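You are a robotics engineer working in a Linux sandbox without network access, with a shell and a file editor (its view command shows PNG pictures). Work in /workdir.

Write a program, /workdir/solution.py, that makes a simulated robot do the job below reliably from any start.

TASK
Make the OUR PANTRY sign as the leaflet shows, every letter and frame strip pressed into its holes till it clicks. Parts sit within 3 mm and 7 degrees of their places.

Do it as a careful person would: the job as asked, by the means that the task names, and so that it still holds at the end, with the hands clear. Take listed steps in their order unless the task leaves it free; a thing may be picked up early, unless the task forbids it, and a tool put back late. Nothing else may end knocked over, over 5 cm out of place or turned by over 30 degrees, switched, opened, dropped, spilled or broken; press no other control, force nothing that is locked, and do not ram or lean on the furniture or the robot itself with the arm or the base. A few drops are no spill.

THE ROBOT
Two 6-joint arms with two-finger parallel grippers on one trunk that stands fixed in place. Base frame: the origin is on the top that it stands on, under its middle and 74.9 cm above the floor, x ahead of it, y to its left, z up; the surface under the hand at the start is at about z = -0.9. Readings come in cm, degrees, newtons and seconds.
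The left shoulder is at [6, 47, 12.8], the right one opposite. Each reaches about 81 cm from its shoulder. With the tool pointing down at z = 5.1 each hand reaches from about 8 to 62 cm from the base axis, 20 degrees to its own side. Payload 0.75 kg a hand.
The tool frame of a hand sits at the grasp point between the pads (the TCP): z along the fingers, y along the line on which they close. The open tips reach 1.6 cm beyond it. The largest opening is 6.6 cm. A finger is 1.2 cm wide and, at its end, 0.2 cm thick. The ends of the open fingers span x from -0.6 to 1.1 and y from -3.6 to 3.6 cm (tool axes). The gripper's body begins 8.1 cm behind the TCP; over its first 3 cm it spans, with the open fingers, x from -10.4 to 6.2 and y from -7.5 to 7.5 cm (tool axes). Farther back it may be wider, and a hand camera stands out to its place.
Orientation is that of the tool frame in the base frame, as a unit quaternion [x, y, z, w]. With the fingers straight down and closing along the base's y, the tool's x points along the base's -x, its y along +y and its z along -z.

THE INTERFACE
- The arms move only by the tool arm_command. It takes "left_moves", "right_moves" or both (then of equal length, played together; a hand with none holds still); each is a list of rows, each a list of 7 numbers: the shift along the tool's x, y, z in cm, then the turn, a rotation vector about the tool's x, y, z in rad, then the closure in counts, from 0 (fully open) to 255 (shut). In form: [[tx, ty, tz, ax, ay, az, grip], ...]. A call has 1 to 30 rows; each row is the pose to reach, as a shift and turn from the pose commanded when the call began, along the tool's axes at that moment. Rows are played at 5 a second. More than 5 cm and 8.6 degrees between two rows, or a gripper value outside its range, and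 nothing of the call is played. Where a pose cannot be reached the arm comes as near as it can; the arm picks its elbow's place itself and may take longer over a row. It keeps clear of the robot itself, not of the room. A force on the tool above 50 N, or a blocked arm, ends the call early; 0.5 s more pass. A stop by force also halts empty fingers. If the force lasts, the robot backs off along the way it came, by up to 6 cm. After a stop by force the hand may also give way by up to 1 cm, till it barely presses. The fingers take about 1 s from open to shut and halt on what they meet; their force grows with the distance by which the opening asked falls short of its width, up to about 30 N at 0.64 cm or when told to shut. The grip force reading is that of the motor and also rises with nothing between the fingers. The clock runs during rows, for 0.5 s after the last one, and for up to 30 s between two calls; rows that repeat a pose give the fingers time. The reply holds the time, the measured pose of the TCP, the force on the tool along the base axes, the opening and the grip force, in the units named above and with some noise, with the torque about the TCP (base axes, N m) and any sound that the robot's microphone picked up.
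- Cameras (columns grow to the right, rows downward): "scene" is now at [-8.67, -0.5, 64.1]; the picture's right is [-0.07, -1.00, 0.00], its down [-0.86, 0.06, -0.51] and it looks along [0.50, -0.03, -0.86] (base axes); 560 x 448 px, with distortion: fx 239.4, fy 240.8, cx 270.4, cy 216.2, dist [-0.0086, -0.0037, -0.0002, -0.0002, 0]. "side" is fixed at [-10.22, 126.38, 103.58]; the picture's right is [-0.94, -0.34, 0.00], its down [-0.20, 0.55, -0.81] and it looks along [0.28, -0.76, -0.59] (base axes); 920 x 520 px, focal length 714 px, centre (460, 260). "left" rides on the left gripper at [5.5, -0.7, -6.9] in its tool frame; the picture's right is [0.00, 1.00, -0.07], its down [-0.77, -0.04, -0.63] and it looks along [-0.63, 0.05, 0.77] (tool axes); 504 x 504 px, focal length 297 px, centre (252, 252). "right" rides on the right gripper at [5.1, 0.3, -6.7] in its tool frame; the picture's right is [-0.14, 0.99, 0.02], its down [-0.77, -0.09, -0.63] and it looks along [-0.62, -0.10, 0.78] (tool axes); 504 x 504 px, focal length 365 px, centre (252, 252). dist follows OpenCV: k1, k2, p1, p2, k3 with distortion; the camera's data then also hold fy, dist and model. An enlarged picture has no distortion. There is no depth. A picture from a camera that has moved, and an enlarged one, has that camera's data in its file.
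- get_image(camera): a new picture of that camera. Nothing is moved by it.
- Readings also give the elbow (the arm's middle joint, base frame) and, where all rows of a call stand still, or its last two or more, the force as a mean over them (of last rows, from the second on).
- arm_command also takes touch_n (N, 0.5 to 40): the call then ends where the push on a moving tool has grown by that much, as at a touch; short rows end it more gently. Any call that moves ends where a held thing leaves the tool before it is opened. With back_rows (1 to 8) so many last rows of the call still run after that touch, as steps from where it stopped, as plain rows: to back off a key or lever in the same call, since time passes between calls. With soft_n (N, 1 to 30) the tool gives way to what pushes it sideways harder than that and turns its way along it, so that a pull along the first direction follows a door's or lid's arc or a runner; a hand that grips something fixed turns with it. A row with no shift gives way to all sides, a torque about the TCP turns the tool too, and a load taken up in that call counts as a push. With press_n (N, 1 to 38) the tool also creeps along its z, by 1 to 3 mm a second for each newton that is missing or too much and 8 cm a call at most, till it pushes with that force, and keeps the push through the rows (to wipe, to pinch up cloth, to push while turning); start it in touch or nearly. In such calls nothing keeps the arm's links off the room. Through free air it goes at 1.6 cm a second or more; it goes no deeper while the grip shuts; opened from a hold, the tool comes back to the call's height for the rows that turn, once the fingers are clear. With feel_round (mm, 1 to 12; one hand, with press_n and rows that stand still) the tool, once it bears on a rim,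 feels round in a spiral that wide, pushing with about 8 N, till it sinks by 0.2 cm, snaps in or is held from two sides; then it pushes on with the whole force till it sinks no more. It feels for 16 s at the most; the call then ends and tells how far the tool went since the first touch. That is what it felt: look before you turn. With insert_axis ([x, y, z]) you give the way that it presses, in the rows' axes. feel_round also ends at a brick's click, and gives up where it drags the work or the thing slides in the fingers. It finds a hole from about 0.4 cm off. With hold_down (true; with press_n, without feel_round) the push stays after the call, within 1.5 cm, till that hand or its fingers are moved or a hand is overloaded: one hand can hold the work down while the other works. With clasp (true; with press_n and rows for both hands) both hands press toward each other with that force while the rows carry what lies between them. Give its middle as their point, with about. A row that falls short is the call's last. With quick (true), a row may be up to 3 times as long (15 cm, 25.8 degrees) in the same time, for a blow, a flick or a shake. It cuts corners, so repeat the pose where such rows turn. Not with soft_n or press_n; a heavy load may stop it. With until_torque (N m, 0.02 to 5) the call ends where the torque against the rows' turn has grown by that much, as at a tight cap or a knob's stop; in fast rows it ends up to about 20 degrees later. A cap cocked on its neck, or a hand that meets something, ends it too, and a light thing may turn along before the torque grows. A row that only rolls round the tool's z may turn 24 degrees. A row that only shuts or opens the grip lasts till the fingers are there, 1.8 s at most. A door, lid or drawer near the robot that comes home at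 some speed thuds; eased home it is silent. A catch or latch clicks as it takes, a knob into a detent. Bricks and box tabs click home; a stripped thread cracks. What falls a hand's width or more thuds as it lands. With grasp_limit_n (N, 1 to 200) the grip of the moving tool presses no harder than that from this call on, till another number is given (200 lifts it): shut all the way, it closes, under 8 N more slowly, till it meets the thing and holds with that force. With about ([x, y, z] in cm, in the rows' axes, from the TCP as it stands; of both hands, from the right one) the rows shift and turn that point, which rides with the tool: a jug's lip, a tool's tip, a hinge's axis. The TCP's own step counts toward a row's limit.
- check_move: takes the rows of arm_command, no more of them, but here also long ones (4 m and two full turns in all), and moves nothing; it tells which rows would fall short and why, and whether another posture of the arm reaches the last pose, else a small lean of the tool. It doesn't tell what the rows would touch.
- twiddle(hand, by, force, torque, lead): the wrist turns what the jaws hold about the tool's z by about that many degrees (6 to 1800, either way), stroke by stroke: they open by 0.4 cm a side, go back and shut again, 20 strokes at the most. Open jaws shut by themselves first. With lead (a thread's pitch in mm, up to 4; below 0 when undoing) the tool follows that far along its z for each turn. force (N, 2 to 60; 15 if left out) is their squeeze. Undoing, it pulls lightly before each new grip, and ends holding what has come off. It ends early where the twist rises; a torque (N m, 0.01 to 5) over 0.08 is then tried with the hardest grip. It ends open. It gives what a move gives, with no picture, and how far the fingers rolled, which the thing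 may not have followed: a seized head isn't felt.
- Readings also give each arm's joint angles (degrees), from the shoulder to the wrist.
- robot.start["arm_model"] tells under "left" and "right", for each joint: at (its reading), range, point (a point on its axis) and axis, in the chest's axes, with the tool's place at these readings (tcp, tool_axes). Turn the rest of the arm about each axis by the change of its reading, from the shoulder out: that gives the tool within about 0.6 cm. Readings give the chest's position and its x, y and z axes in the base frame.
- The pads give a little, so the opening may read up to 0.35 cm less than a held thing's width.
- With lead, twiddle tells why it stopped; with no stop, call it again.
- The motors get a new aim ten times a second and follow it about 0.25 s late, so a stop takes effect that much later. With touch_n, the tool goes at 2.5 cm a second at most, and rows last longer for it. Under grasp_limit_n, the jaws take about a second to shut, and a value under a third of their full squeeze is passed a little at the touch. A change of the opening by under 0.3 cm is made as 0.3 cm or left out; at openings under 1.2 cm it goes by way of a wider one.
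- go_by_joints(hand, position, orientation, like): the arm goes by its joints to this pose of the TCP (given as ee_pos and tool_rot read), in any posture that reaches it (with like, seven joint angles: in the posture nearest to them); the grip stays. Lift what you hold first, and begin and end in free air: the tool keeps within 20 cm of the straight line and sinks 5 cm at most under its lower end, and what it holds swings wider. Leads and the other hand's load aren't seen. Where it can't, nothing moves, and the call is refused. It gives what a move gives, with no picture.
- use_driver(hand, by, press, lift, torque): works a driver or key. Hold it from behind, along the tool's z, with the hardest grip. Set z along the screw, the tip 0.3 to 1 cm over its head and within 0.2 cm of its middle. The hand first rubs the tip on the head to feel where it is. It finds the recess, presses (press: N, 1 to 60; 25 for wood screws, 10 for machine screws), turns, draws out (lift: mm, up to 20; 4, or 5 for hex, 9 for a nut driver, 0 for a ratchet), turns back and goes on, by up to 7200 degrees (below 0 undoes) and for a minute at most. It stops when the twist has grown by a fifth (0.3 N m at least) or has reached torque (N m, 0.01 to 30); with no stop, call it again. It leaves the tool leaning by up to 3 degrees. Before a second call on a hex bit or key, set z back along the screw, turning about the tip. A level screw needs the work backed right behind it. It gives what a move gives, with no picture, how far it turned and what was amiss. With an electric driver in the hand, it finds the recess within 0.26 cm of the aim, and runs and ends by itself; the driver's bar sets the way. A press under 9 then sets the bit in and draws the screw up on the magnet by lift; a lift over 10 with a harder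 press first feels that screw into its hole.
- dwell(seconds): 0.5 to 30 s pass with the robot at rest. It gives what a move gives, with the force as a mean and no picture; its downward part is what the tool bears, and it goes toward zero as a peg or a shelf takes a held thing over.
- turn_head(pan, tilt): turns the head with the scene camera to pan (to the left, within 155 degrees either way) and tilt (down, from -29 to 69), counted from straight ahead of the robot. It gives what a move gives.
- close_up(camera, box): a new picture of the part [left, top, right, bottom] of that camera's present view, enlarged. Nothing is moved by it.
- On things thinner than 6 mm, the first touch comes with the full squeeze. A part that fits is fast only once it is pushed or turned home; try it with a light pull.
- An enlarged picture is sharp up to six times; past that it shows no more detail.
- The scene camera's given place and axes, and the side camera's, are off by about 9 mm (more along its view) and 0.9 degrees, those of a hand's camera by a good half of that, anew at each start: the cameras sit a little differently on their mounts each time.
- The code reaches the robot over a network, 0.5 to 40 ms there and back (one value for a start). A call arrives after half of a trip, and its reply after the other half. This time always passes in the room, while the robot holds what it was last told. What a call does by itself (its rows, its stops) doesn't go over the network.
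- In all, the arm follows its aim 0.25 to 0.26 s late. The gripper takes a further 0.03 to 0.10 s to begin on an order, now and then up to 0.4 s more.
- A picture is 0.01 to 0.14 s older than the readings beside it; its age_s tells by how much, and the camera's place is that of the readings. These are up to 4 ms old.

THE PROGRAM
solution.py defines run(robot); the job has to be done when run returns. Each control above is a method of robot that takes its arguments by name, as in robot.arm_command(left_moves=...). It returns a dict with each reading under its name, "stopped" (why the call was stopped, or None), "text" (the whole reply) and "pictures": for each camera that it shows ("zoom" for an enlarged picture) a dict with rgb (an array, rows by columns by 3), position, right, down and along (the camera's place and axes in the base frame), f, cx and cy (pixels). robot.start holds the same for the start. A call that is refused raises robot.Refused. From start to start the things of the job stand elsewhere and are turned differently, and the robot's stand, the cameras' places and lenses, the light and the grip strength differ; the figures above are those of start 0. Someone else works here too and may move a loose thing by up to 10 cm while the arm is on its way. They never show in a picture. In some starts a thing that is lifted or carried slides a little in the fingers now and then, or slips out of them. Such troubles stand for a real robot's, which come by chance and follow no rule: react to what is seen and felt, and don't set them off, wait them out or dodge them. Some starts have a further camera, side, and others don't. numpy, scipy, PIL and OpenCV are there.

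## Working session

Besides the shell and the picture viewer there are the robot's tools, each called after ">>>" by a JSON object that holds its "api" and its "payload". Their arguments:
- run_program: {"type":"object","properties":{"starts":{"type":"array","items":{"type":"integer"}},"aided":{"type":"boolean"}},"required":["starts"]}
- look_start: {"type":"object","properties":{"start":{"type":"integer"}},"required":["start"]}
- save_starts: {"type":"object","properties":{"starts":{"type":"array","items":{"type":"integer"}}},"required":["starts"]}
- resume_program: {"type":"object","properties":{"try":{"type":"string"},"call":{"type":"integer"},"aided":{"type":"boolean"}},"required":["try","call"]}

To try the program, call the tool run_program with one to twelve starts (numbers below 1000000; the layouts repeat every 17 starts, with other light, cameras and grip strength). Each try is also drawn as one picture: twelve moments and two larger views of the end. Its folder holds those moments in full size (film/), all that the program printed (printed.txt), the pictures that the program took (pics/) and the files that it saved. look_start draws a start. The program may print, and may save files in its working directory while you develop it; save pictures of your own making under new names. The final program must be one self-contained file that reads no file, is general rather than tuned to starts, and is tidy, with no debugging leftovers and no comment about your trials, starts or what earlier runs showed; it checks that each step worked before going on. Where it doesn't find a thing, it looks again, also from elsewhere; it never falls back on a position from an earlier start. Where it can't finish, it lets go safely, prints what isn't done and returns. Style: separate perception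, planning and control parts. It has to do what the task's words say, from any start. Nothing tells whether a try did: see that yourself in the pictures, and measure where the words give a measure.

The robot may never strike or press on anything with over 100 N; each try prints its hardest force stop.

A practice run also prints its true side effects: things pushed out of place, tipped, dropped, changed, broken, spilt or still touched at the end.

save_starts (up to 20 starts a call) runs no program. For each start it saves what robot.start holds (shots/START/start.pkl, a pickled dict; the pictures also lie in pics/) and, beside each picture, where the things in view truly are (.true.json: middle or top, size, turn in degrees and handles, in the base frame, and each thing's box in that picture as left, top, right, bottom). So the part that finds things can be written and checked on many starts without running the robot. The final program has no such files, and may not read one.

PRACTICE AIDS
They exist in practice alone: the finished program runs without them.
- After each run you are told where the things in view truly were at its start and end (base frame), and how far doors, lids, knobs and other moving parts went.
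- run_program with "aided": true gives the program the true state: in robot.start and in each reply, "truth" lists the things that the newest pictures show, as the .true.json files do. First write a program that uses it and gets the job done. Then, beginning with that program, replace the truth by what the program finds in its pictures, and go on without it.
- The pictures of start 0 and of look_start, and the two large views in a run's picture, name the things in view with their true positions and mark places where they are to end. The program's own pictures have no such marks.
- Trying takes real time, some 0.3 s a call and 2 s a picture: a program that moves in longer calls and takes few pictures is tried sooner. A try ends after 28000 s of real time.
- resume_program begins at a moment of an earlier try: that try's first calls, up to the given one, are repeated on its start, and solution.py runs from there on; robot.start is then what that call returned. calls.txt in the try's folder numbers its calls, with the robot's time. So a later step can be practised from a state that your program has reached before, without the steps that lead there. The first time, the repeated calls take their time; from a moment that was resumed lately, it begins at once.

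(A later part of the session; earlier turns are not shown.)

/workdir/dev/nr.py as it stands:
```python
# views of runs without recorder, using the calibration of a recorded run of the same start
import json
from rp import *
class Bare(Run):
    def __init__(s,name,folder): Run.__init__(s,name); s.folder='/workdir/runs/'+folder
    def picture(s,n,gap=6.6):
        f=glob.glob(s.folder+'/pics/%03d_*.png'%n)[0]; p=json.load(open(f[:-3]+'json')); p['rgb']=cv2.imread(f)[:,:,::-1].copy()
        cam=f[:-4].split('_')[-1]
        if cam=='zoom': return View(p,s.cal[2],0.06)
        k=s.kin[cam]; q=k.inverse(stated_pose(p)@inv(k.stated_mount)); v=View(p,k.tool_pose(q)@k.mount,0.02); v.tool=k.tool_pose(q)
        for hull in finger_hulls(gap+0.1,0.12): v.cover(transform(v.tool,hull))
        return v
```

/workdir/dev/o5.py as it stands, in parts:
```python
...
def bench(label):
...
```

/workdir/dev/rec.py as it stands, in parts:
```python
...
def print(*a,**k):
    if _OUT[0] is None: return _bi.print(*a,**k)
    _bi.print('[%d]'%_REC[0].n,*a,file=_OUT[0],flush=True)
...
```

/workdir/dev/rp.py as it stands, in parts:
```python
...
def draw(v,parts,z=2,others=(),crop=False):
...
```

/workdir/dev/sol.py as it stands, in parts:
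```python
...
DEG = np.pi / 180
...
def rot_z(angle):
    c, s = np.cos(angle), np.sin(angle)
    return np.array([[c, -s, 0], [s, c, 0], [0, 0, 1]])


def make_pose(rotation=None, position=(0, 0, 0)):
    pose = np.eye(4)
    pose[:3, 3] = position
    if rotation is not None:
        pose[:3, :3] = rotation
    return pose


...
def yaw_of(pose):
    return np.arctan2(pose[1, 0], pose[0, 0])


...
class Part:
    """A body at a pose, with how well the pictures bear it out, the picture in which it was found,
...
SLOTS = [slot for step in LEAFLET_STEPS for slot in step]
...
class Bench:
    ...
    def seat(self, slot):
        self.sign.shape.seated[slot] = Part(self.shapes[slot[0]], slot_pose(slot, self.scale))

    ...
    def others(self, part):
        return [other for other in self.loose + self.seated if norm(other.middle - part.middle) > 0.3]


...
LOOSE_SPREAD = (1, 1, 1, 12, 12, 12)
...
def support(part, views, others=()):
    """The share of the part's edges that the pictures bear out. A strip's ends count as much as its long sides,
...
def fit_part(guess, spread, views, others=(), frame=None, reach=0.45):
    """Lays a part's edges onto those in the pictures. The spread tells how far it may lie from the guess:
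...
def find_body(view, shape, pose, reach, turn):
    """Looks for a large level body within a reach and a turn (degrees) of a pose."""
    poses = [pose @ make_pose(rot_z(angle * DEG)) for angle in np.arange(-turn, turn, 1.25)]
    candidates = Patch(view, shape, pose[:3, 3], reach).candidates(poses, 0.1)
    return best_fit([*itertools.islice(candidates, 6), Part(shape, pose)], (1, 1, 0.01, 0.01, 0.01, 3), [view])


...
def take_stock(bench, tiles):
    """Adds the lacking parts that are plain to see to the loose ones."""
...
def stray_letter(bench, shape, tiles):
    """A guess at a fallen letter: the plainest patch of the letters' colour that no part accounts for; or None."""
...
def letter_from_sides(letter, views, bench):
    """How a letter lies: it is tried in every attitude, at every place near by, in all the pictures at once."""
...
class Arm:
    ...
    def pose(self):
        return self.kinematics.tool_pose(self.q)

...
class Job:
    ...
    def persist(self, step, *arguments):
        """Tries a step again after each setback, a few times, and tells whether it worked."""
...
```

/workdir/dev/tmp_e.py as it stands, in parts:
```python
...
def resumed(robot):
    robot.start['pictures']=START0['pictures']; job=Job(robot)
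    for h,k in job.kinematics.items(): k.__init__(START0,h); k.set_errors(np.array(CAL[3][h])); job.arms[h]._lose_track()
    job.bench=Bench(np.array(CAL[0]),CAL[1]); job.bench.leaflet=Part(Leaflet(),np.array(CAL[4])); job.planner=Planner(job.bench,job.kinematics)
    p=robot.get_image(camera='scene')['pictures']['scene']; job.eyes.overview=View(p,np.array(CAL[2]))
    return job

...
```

View /workdir/dev/a.jpg

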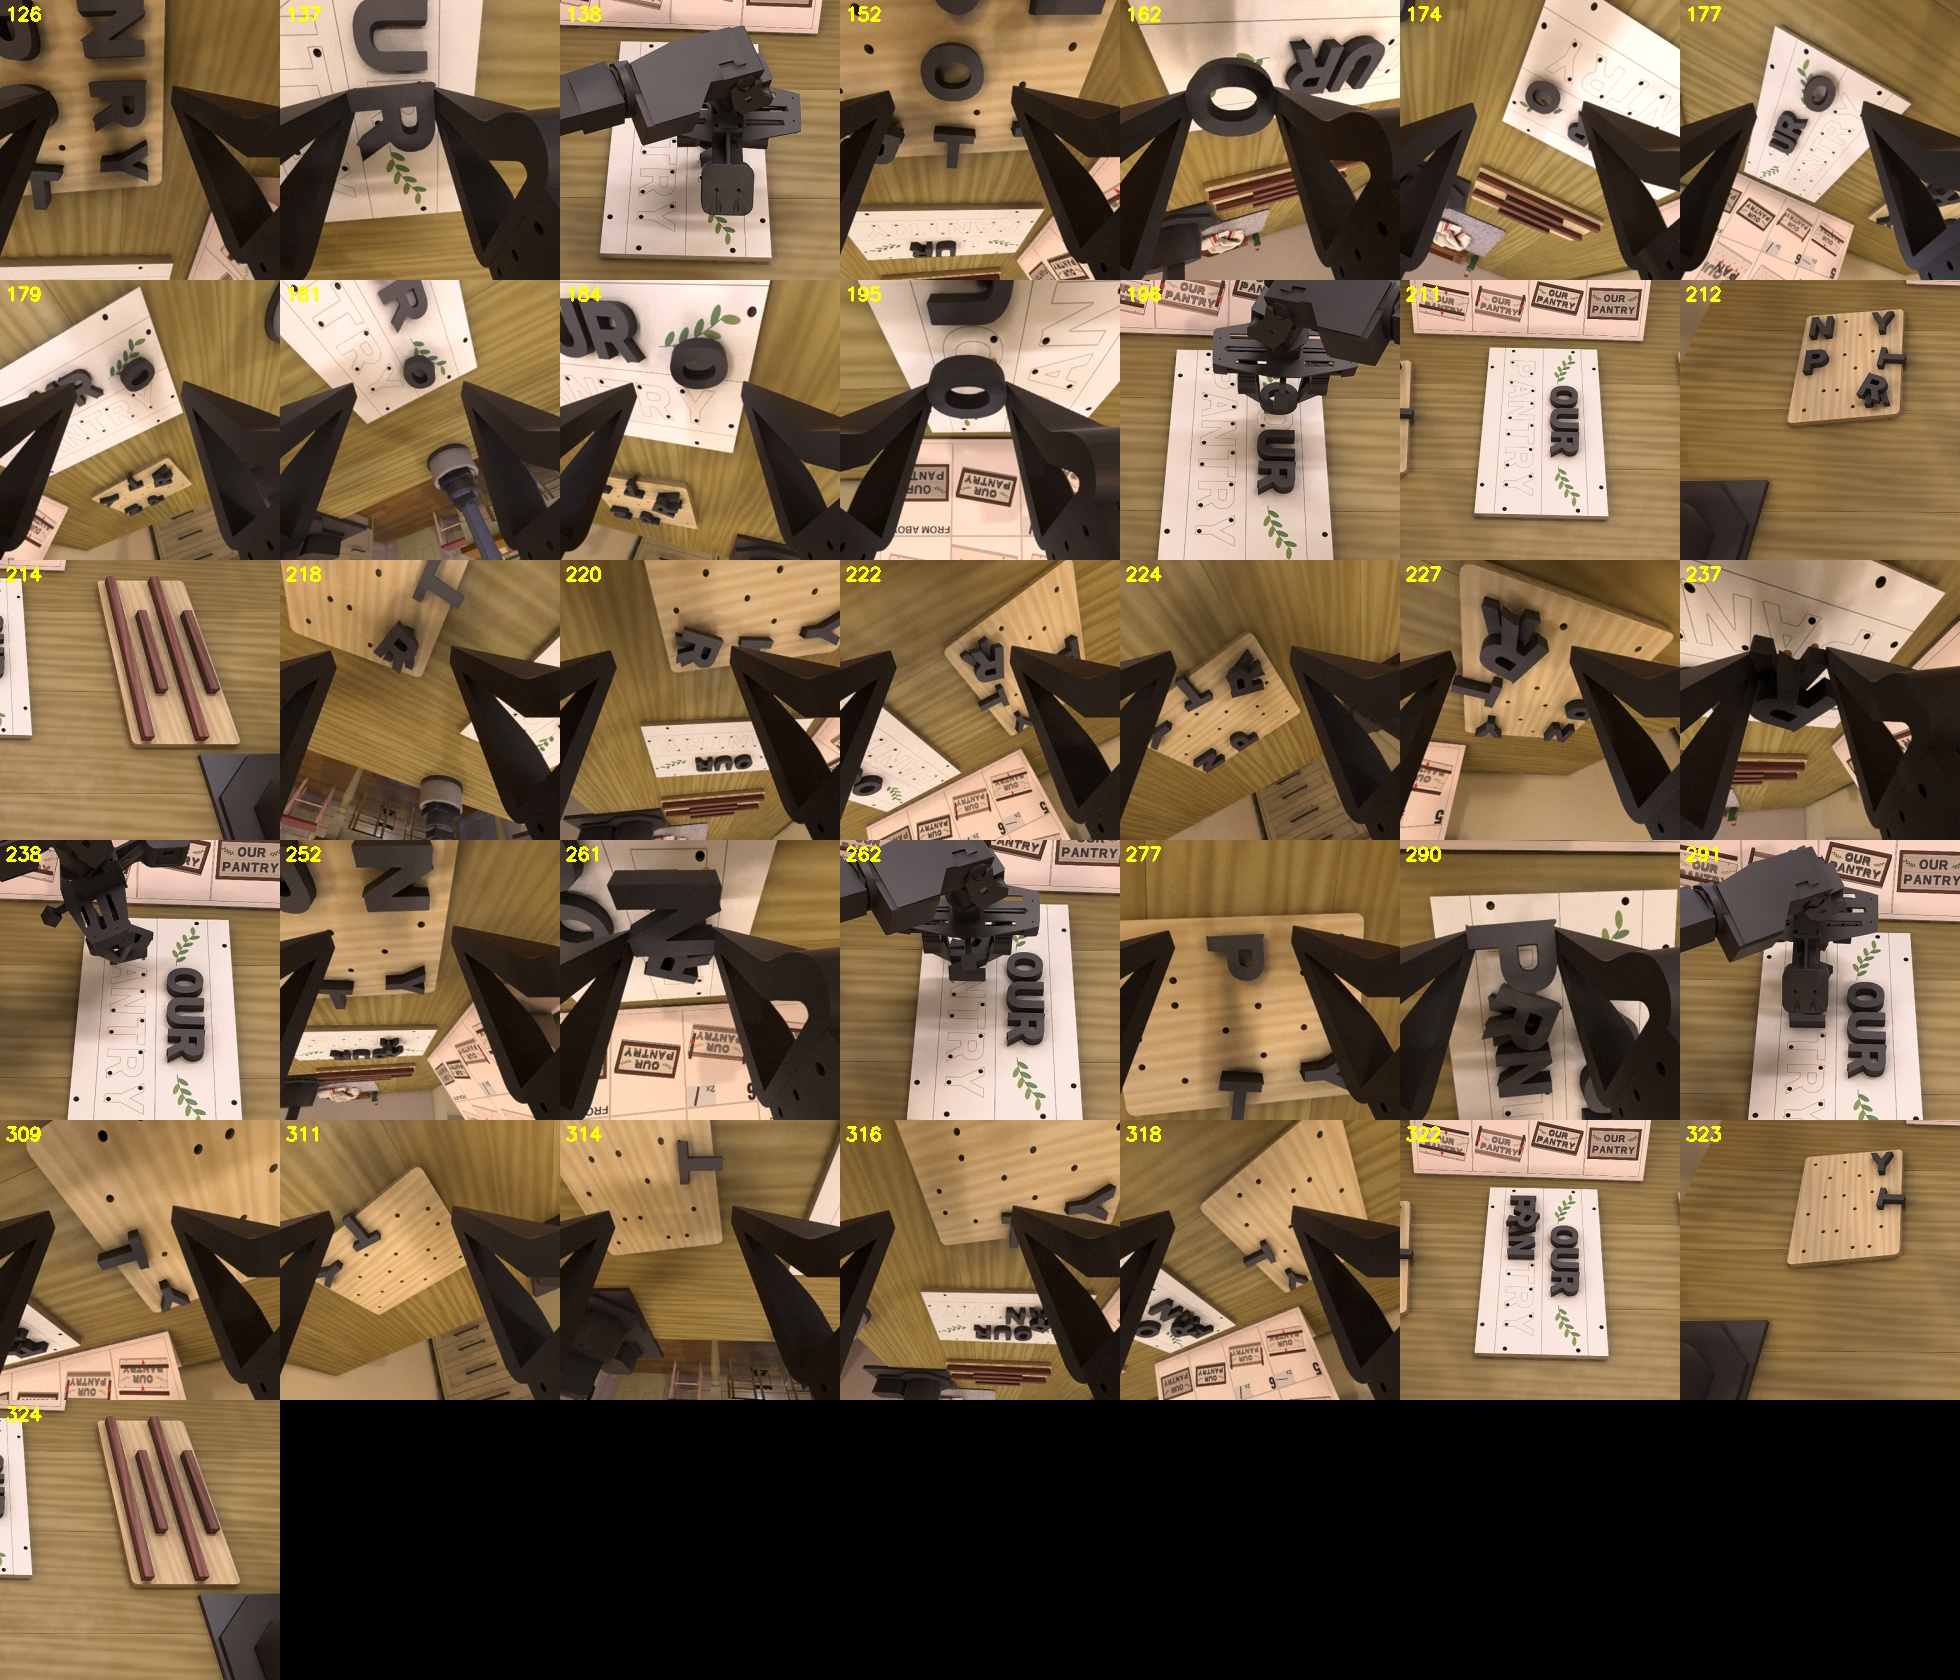

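```bash
cd /workdir && cat > dev/b2.py <<'EOF'
from nr import *
import time
r=Bare('22_119','021_start119'); b=r.bench
for s in SLOTS[:6]: b.seat(s)
def tiles(n):
    middle,left,right=[r.picture(k) for k in n]
    t=find_body(middle,b.sign.shape,b.sign.pose,14,40); b.sign.pose=t.pose; print('sign',t.score)
    return [(view, (x, y), 13) for x in (19, 43) for view, y in ((left, 44), (left, 20), (middle, 0), (right, -20), (right, -44))]
T=tiles((322,323,324)); b.loose=[]; take_stock(b,T); print([(p.shape.kind,p.middle,p.score) for p in b.loose])
g=stray_letter(b,b.shapes['R'],T); print('guess',g.middle,b.sign.pose[2,3])
ims=[]
for ns in ((327,329,332,334),(476,478,481,483)):
    V=[r.picture(k) for k in ns]
    for v in V: v.slack=.08
    t=time.time(); seen=letter_from_sides(g,V,b); print(seen.score,seen.middle,seen.pose[2,:3],yaw_of(seen.pose)/DEG,time.time()-t)
    ims.append(np.hstack([draw(v,[seen],2,b.others(seen),400) for v in V]))
    best=None
    for yaw in np.arange(0,360,10):
        tr=Part(g.shape,make_pose(rot_z(yaw*DEG),(43.3,.7,b.sign.pose[2,3]+1.45*b.scale)))
        f=fit_part(tr,LOOSE_SPREAD,V,b.seated)
        if best is None or f.score>best.score: best=f
    print('true',best.score,best.middle,best.pose[2,:3],yaw_of(best.pose)/DEG)
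    ims.append(np.hstack([draw(v,[best],2,b.seated,400) for v in V]))
cv2.imwrite('dev/a.jpg',np.vstack(ims))
EOF
python3 dev/b2.py; cat dev/hs.py; cat dev/o6.py
```

```text
sign 0.8331678252234359
[('long strip', array([ 35.48 , -36.879,   1.377]), np.float64(1.0)), ('long strip', array([ 35.525, -28.875,   1.358]), np.float64(0.9999999999999999)), ('short strip', array([ 35.625, -41.055,   1.097]), np.float64(1.0)), ('short strip', array([ 35.455, -32.846,   1.431]), np.float64(0.9999999999999999)), ('Y', array([45.933, 23.265,  1.072]), np.float64(0.9702970297029703)), ('T', array([38.05 , 20.304,  1.061]), np.float64(0.9304347826086956))]
guess [45.822 -1.917  0.913] 0.31730242232550115
0.916923076923077 [43.931  0.444  2.303] [-0.018 -0.001  1.   ] 154.7401948981218 11.9443678855896
true 0.9439252336448598 [43.938  0.449  2.338] [ 0.006 -0.006  1.   ] 154.51512943280053
0.9433962264150944 [43.949  0.459  2.3  ] [ 0.    -0.003  1.   ] 154.96981487324902 11.899832963943481
true 0.5512048192771084 [43.799  0.599  2.429] [0.011 0.011 1.   ] 149.9169781184473
"""harness: surveys and inspections of recorded runs"""
from rp import *
import re,time
np.set_printoptions(precision=2,suppress=True,linewidth=200)
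def seated_at(R,i):
    n=0
    for l in R.lines:
        m=re.match(r'\[(\d+)\] ===== (\(.*\))',l)
        if m and int(m[1])<=i: n=SLOTS.index(eval(m[2]))
    return n
def survey_at(R,i):
    """i = call number of a stock line"""
    b=Bench(R.cal[0],R.cal[1]); b.leaflet=R.bench.leaflet
    for s in SLOTS[:seated_at(R,i)]: b.seat(s)
    js=[j for j,c in piclist(R.L,1,i+1) if c=='scene'][-3:]; middle,left,right=[R.view(j) for j in js]
    s=fit_part(b.sign,(1,1,.01,.01,.01,3),[middle],reach=.7)
    b.sign.pose=(s if s.score>.8 else find_body(middle,b.sign.shape,b.sign.pose,12,20)).pose
    tiles=[(view,(x,y),13) for x in (19,43) for view,y in ((left,44),(left,20),(middle,0),(right,-20),(right,-44))]
    T={}
    for j in js:
        for t in R.truth(j):
            if 'tilt' in t and ('strip' in t['name'] or 'shaped' in t['name']) and min([norm(p.middle-t['centre']-UP*.4) for p in b.seated]+[9])>.8: T[tuple(t['centre'])]=t
    sg=[t for j in js for t in R.truth(j,'sign board')][0]
    off=b.sign.middle-np.r_[sg['centre'][:2],sg['foot_top_z'][1]]
    T=list(T.values())
    for t in T: t['kind']=t['name'].replace('frame ','') if 'strip' in t['name'] else t['name'][0].upper(); t['at']=t['centre']+off
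    T=[t for t in T if min([norm(p.middle-t['at']-UP*.4) for p in b.seated]+[9])>.45]
    return b,tiles,T
def strip_surveys():
    out=[]
    for d in sorted(glob.glob('/workdir/runs/019_*'))+['/workdir/runs/016_start18','/workdir/runs/016_start29']:
        n=d[-11:].replace('start','').lstrip('0'); R=Run(n); last=None
        for i in R.calls('] stock'):
            if seated_at(R,i)>=9:
                j=[j for j,c in piclist(R.L,1,i+1) if c=='scene'][-3]
                key=np.round([t['centre'] for t in R.truth(j,'frame strip')]).tolist()
                if key!=last: out.append((n,i))
                last=key
    return out
if __name__=='__main__':
    S=strip_surveys() if sys.argv[1] in '01' else [(a.split(':')[0],int(a.split(':')[1])) for a in sys.argv[1:]]
    if sys.argv[1] in '01': S=S[int(sys.argv[1])::2]
    for n,i in S:
        R=Run(n); b,tiles,T=survey_at(R,i); take_stock(b,tiles); out=[]
        for p in b.loose:
            d=min([norm(p.middle[:2]-t['at'][:2]) for t in T if t['kind']==p.shape.kind]+[99])
            out.append('%s%.2f%s'%(p.shape.kind[0],p.score,'' if d<1.6 else '(FALSE %s %.1f)'%(p.middle[:2].round(1),d)))
        miss=[(t['kind'][0],t['at'].round(1)) for t in T if min([norm(p.middle[:2]-t['at'][:2]) for p in b.loose if p.shape.kind==t['kind']]+[99])>1.6]
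        print('%s:%d'%(n,i),*out,'MISSING %s'%miss if miss else '',flush=True)
from rp import *
import time
np.set_printoptions(precision=2)
for n in sys.argv[1:]:
    R=Run(n); b=R.bench; i=R.calls('stock')[0]; i=[j for j,c in piclist(R.L,1,i+1) if c=='scene'][-1]; middle,left,right=[R.view(j) for j in (i-2,i-1,i)]; t0=time.time()
    tiles = [(view, (x, y), 13) for x in (19, 43) for view, y in ((left, 44), (left, 20), (middle, 0), (right, -20), (right, -44))]
    take_stock(b,tiles); F=b.loose; k=99; out=[]
    for j,p in enumerate(F):
        kk=p.shape.kind.lower(); T=[t for t in R.L[0][2]['truth'] if t['name'].startswith(kk[:5] if len(kk)>1 else kk+'-')]
        t=min(T,key=lambda t:norm(p.middle[:2]-t['centre'][:2])); d=norm(p.middle[:2]-t['centre'][:2]); dy=abs((yaw_of(p.pose)/DEG-t['yaw']+90*('short' in kk)+90)%(360//len(p.shape.symmetries))-90)
        out.append('%s%s%.2f%s'%('*'*(j>=k),p.shape.kind[0],p.score,'' if d<1 and dy<6 else '(!%.1f %d)'%(d,dy)))
    print(n,len(F),' '.join(out),'%.0fs'%(time.time()-t0))
```

View /workdir/dev/a.jpg

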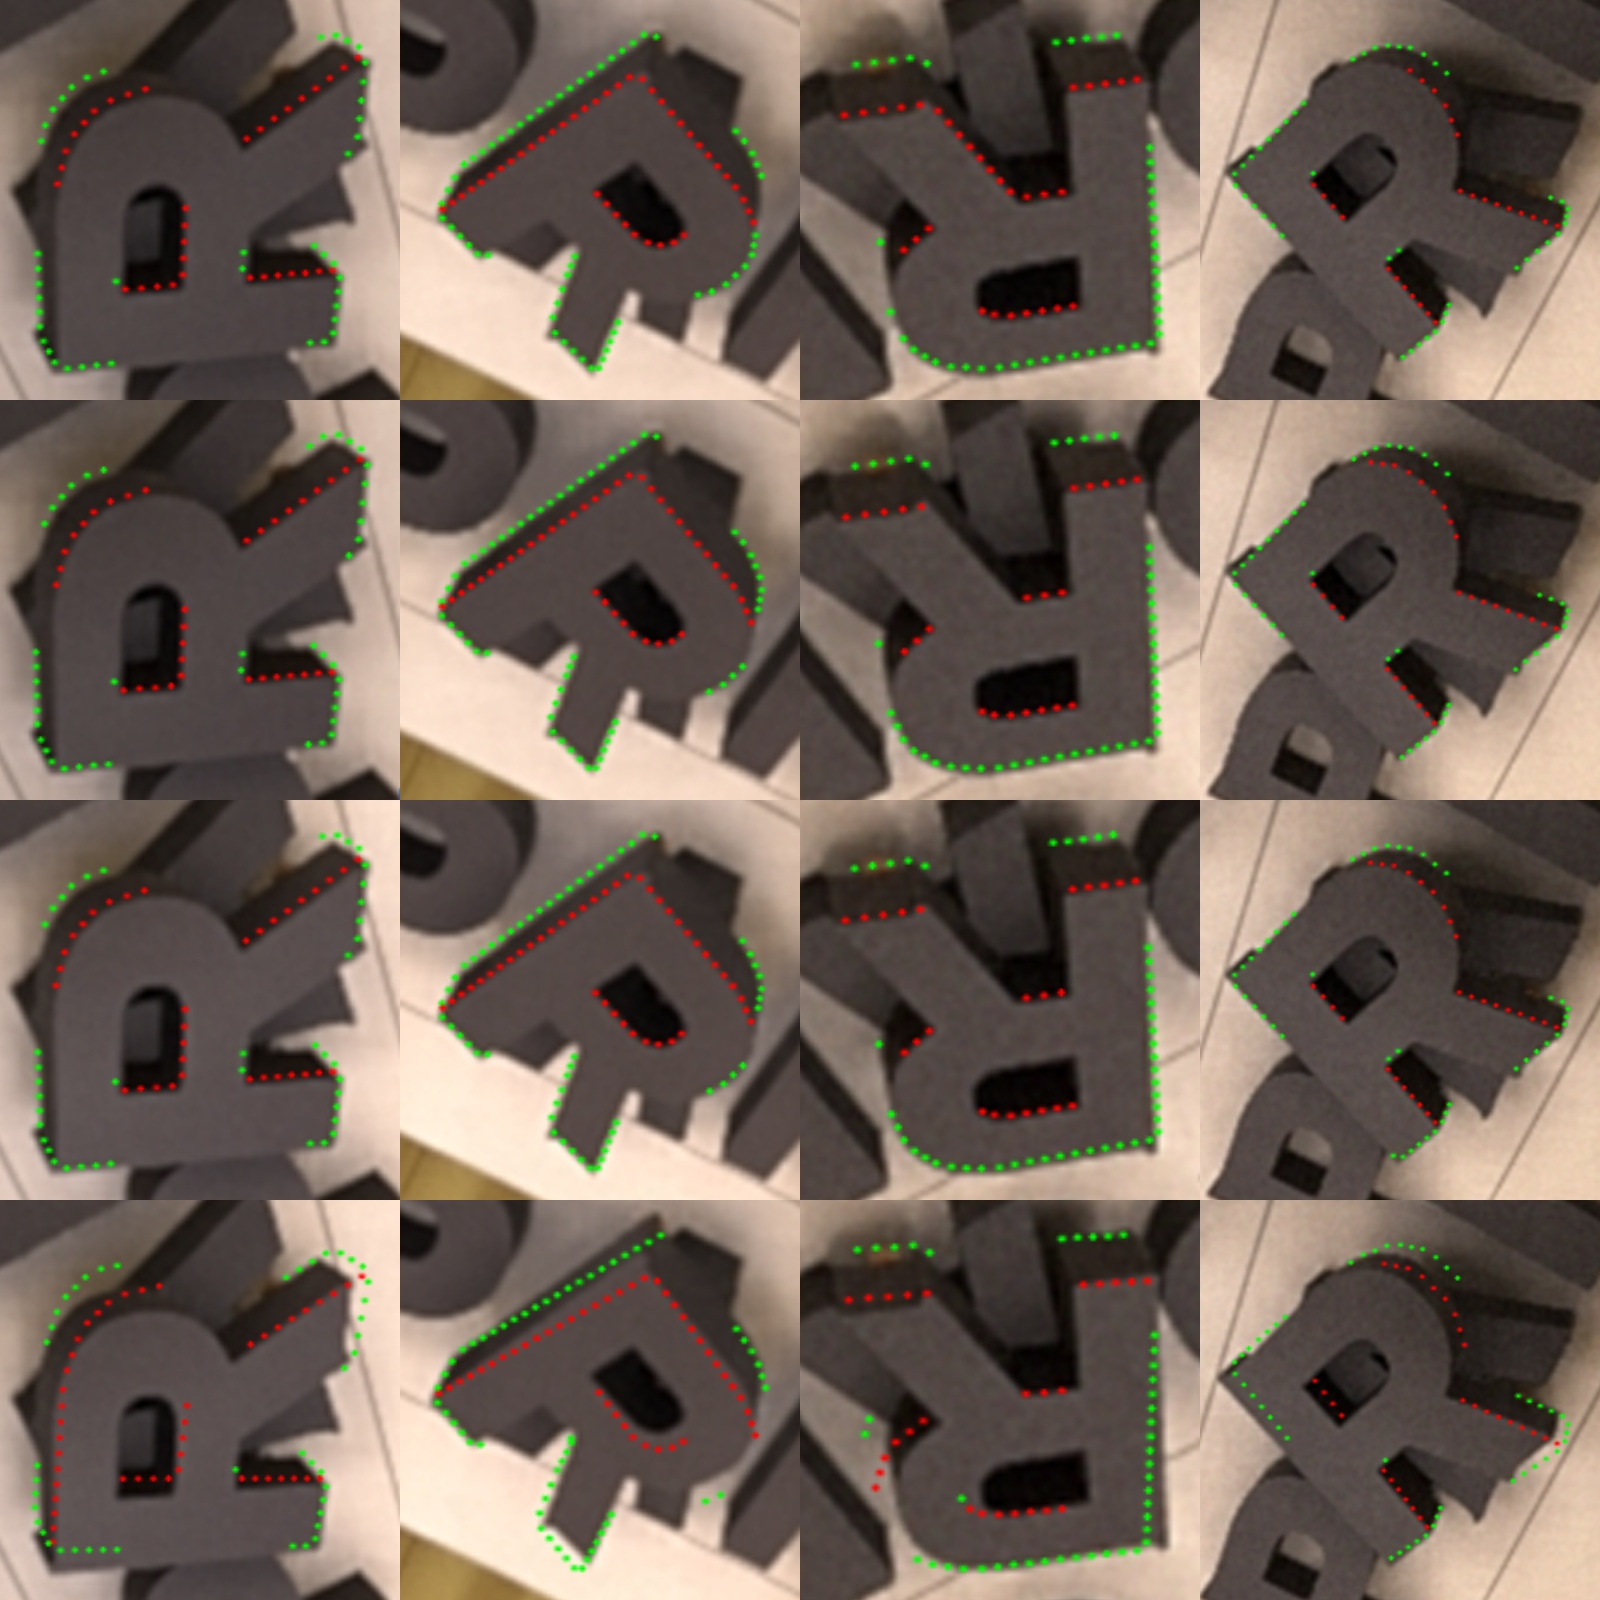

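```bash
cd /workdir && python3 dev/mkcal.py 22_119 > dev/cal119.py && cat > dev/e12.py <<'EOF'
def run(robot):
    job=resumed(robot)
    for s in SLOTS[:6]: job.bench.seat(s)
    global ATTEMPTS
    ATTEMPTS=3
    _bi.print(job.persist(job.install,SLOTS[6]))
EOF
cat dev/cal119.py dev/e12.py > dev/tmp_e.py && dev/build.sh dev/tmp_e.py && sed -n 424,458p runs/021_start119/calls.txt | tr '\n' ';'; grep -n "LETTER_GRIPS" -A12 src/10_kitdata.py
```

```text
424 969.8 s arm_command;425 972.4 s arm_command;426 972.4 s close_up;427 973.6 s close_up;428 973.6 s close_up;429 1007.6 s arm_command;430 1007.6 s get_image;431 1012.9 s arm_command;432 1012.9 s get_image;433 1023.6 s arm_command;434 1028.1 s arm_command;435 1028.2 s get_image;436 1033.3 s arm_command;437 1033.3 s get_image;438 1047.7 s arm_command;439 1052.1 s arm_command;440 1052.1 s get_image;441 1053.6 s arm_command;442 1054.8 s arm_command;443 1056.3 s arm_command;444 1057.4 s arm_command;445 1058.5 s arm_command;446 1059.5 s arm_command;447 1060.4 s arm_command;448 1061.3 s arm_command;449 1062.6 s arm_command;450 1064.0 s arm_command;451 1065.5 s arm_command;452 1066.4 s arm_command;453 1067.5 s arm_command;454 1071.9 s arm_command;455 1071.9 s close_up;456 1073.1 s close_up;457 1073.1 s close_up;458 1107.7 s arm_command;39:LETTER_GRIPS = {
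40-    'O': [(0, 0, 0, 4.18, 0), (0, 0, 90, 4.71, 0.2)],
41-    'U': [(0, 0.3, 0, 4.08, 0), (-1.44, 0.7, 0, 1.19, 1), (1.44, 0.7, 0, 1.19, 1)],
42-    'R': [(-0.12, 0.75, 0, 3.85, 0), (-1.45, 0, 90, 4.48, 0.5)],
43-    'P': [(0, 0.75, 0, 3.86, 0), (-1.3, 0, 90, 4.52, 0.5)],
44-    'A': [(-0.2, -1.68, 17.6, 3.89, 0), (0.2, -1.68, -17.6, 3.89, 0), (-0.77, 0, 90, 4.61, 0.4)],
45-    'N': [(0, 0.2, 0, 3.86, 0), (-1.35, 0, 90, 4.52, 0.5), (1.35, 0, 90, 4.52, 0.5)],
46-    'T': [(0, 0, 90, 4.63, 0), (0, -0.3, 0, 1.18, 0.2)],
47-    'Y': [(0, -1.45, 0, 1.1, 0), (-0.72, 0, 90, 4.51, 0.6)],
48-}
```

>>> {"api": "resume_program", "payload": {"try": "021_start119", "call": 425, "aided": true}}

```text
start 119: the program ran to its end; ended at 1475 s after 167 calls; force stops 0; side effects: none; picture: runs/024_start119/film.png
truly, at the start (base frame, cm): sign board middle [36.4, -2.7, -0.3], turned 178.0 degrees; o-shaped letter middle [38.0, 27.7, 0.7], turned 95.0 degrees; u-shaped letter middle [30.1, 32.4, 0.7], turned -85.0 degrees; r-shaped letter middle [45.4, 28.3, 0.7], turned -85.0 degrees; p-shaped letter middle [37.5, 33.1, 0.7], turned -84.0 degrees; a-shaped letter middle [31.0, 21.7, 0.7], turned -85.0 degrees; n-shaped letter middle [44.9, 33.7, 0.7], turned 95.0 degrees; t-shaped letter middle [38.0, 20.2, 0.7], turned -4.0 degrees; r-shaped letter middle [30.5, 27.1, 0.7], turned -85.0 degrees; y-shaped letter middle [45.9, 23.0, 0.7], turned -85.0 degrees; long frame strip middle [34.8, -28.8, 0.9], turned 179.0 degrees; long frame strip middle [34.7, -36.8, 0.9], turned 179.0 degrees; short frame strip middle [34.7, -32.8, 0.9], turned 89.0 degrees; short frame strip middle [34.6, -40.8, 0.9], turned -90.0 degrees; letter board middle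 [38.0, 27.7, -0.2], turned -85.0 degrees; pantry sign leaflet middle [65.6, -1.1, 12.4], turned -93.0 degrees
truly, at the end (base frame, cm): sign board middle [36.4, -2.7, -0.3], turned 178.0 degrees; o-shaped letter middle [40.9, -6.4, 0.7], turned -2.0 degrees; u-shaped letter middle [36.3, -6.2, 0.7], turned 177.0 degrees; r-shaped letter middle [31.7, -6.0, 0.7], turned 177.0 degrees; p-shaped letter middle [47.8, 0.3, 0.7], turned 178.0 degrees; a-shaped letter middle [43.3, 0.5, 0.7], turned 179.0 degrees; n-shaped letter middle [38.8, 0.7, 0.7], turned 178.0 degrees; t-shaped letter middle [37.9, 20.3, 0.7], turned -3.0 degrees; r-shaped letter middle [43.5, 0.4, 2.0], turned 154.0 degrees; y-shaped letter middle [45.7, 23.2, 0.7], turned -85.0 degrees; long frame strip middle [34.8, -28.8, 0.9], turned 179.0 degrees; long frame strip middle [34.7, -36.8, 0.9], turned 179.0 degrees; short frame strip middle [34.7, -32.8, 0.9], turned 89.0 degrees; short frame strip middle [34.6, -40.8, 0.9], turned -90.0 degrees; frame board middle [34.7, -34.8, -0.2], turned -91.0 degrees; letter board middle [37.8, 27.8, -0.2], turned -84.0 degrees
False
```

```bash
cd /workdir && cut -c1-220 runs/024_start119/log.txt
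```

```text
[1] ===== ('R', 7.075, -3.675, 0) 972.4
[2] sign 0.8331678252234359 [ 0.02  0.02 -0.   -0.   -0.   -0.01]
[9]    sides R 0.42 [44.33  0.66  3.13] [0.14 0.56 0.81] 2 [45.82 -1.92  0.91]
[15]    sides R 0.6 [45.08 -0.07  2.54] [ 0.95 -0.24  0.21] 2 [47.13  1.62  0.91]
[15] stock R[45.1 -0.1]0.60 T[38.  20.3]0.93 Y[45.9 23.3]0.97 s[ 35.5 -32.9]1.00 s[ 35.6 -41.1]1.00 l[ 35.5 -28.9]1.00 l[ 35.5 -36.9]1.00
[15] route tip over right 9.1 1.3384153760241086 [-1.  0.  0.]
[18]    hover 0.5 [ 0.11  0.01  0.    0.01  0.01 -1.8 ] False
[20]    home 0.25 [-0.02 -0.13  0.12 -0.02 -0.13  0.11]
[24] Setback: the fingers met something on their way to the R
[26] ===== ('R', 7.075, -3.675, 0) 1062.6
[28] sign 0.8351539225422046 [ 0.  0. -0. -0.  0. -0.]
[34]    sides R 0.52 [44.84 -0.16  3.55] [-0.29  0.93 -0.22] 2 [47.08  1.59  0.91]
[45]    sides R 0.32 [20.   -5.59  1.96] [ 1.  0. -0.] 4 [20.91 -7.54  0.91]
[52]    sides R 0.22 [38.32  0.55  1.6 ] [-0.91 -0.15 -0.39] 3 [35.73 -1.23  0.91]
[97] stock T[38.  20.3]0.94 Y[45.9 23.3]0.97 s[ 35.5 -32.9]1.00 s[ 35.6 -41.1]1.00 l[ 35.5 -28.9]1.00 l[ 35.5 -36.9]1.00
[97] Setback: no R is in sight
[98] ===== ('R', 7.075, -3.675, 0) 1271.9
[100] sign 0.8321747765640516 [ 0.  0. -0. -0.  0.  0.]
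[106]    sides R 0.42 [44.23  0.28  3.22] [ 0.63 -0.05  0.78] 2 [45.82 -1.92  0.91]
[111]    sides R 0.48 [44.76  0.64  2.9 ] [-0.63  0.54 -0.56] 2 [47.13  1.62  0.91]
[122]    sides R 0.34 [20.   -5.65  1.87] [ 1.    0.   -0.01] 4 [20.91 -7.54  0.91]
[167] stock T[38.  20.3]0.94 Y[45.9 23.3]0.97 s[ 35.5 -32.9]1.00 s[ 35.6 -41.1]1.00 l[ 35.5 -28.9]1.00 l[ 35.5 -36.9]1.00
[167] Setback: no R is in sight
```

```bash
cd /workdir && cat > dev/b3.py <<'EOF'
from nr import *
import time
np.set_printoptions(precision=2,suppress=True)
r=Bare('22_119','021_start119'); b=r.bench
def tiles(n):
    middle,left,right=[r.picture(k) for k in n]
    t=find_body(middle,b.sign.shape,b.sign.pose,14,40); b.sign.pose=t.pose; print('sign',t.score)
    return [(view, (x, y), 13) for x in (19, 43) for view, y in ((left, 44), (left, 20), (middle, 0), (right, -20), (right, -44))]
T=tiles((60,61,62)); take_stock(b,T); first=list(b.loose); print([(p.shape.kind,p.middle[:2].round(1).tolist(),round(float(p.score),2)) for p in b.loose])
b.seat(SLOTS[0]); b.loose=[]
T=tiles((121,122,123)); take_stock(b,T); print([(p.shape.kind,p.middle[:2].round(1).tolist(),round(float(p.score),2)) for p in b.loose])
print([(p.shape.kind,round(float(support(p,[T[0][0]],first)),2)) for p in first if p.shape.is_letter])
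for s in SLOTS[:6]: b.seat(s)
T=tiles((322,323,324)); b.loose=[]
print([(p.shape.kind,round(float(support(p,[T[2][0]],b.seated)),2)) for p in b.seated])
EOF
python3 dev/b3.py; grep -h "] check" runs/020_*/log.txt | awk '{print $NF}' | sort -n | awk 'NR%8==1{printf "%.2f ",$1}'
```

```text
sign 1.0
[('long strip', [35.5, -36.9], 1.0), ('long strip', [35.5, -28.9], 1.0), ('short strip', [35.6, -41.1], 1.0), ('short strip', [35.5, -32.8], 1.0), ('Y', [46.1, 23.1], 0.97), ('N', [45.1, 33.9], 0.97), ('T', [38.1, 20.2], 0.96), ('U', [30.2, 32.3], 0.95), ('O', [38.2, 27.8], 0.95), ('R', [30.7, 27.0], 0.89), ('R', [45.5, 28.4], 0.89), ('A', [31.2, 21.6], 0.88), ('P', [37.5, 33.1], 0.92)]
sign 0.9915682967959528
[('long strip', [35.5, -36.9], 1.0), ('long strip', [35.5, -28.9], 1.0), ('short strip', [35.6, -41.1], 1.0), ('short strip', [35.5, -32.9], 1.0), ('Y', [46.1, 23.1], 0.97), ('N', [45.1, 33.9], 0.97), ('O', [38.2, 27.8], 0.95), ('T', [38.1, 20.2], 0.95), ('R', [45.5, 28.4], 0.89), ('P', [37.5, 33.1], 0.92), ('R', [32.0, 22.3], 0.76)]
[('Y', 0.97), ('N', 0.97), ('T', 0.96), ('U', 0.09), ('O', 0.95), ('R', 0.01), ('R', 0.89), ('A', 0.49), ('P', 0.92)]
sign 0.8331678252234359
[('U', 0.0), ('R', 0.0), ('O', 0.0), ('A', 0.0), ('N', 0.0), ('P', 0.0)]
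0.50 0.75 0.80 0.83 0.84 0.85 0.87 0.88 0.90 0.91 0.93 0.95 0.96 0.96 0.97 0.98 0.98 0.99 1.00 1.00 
```

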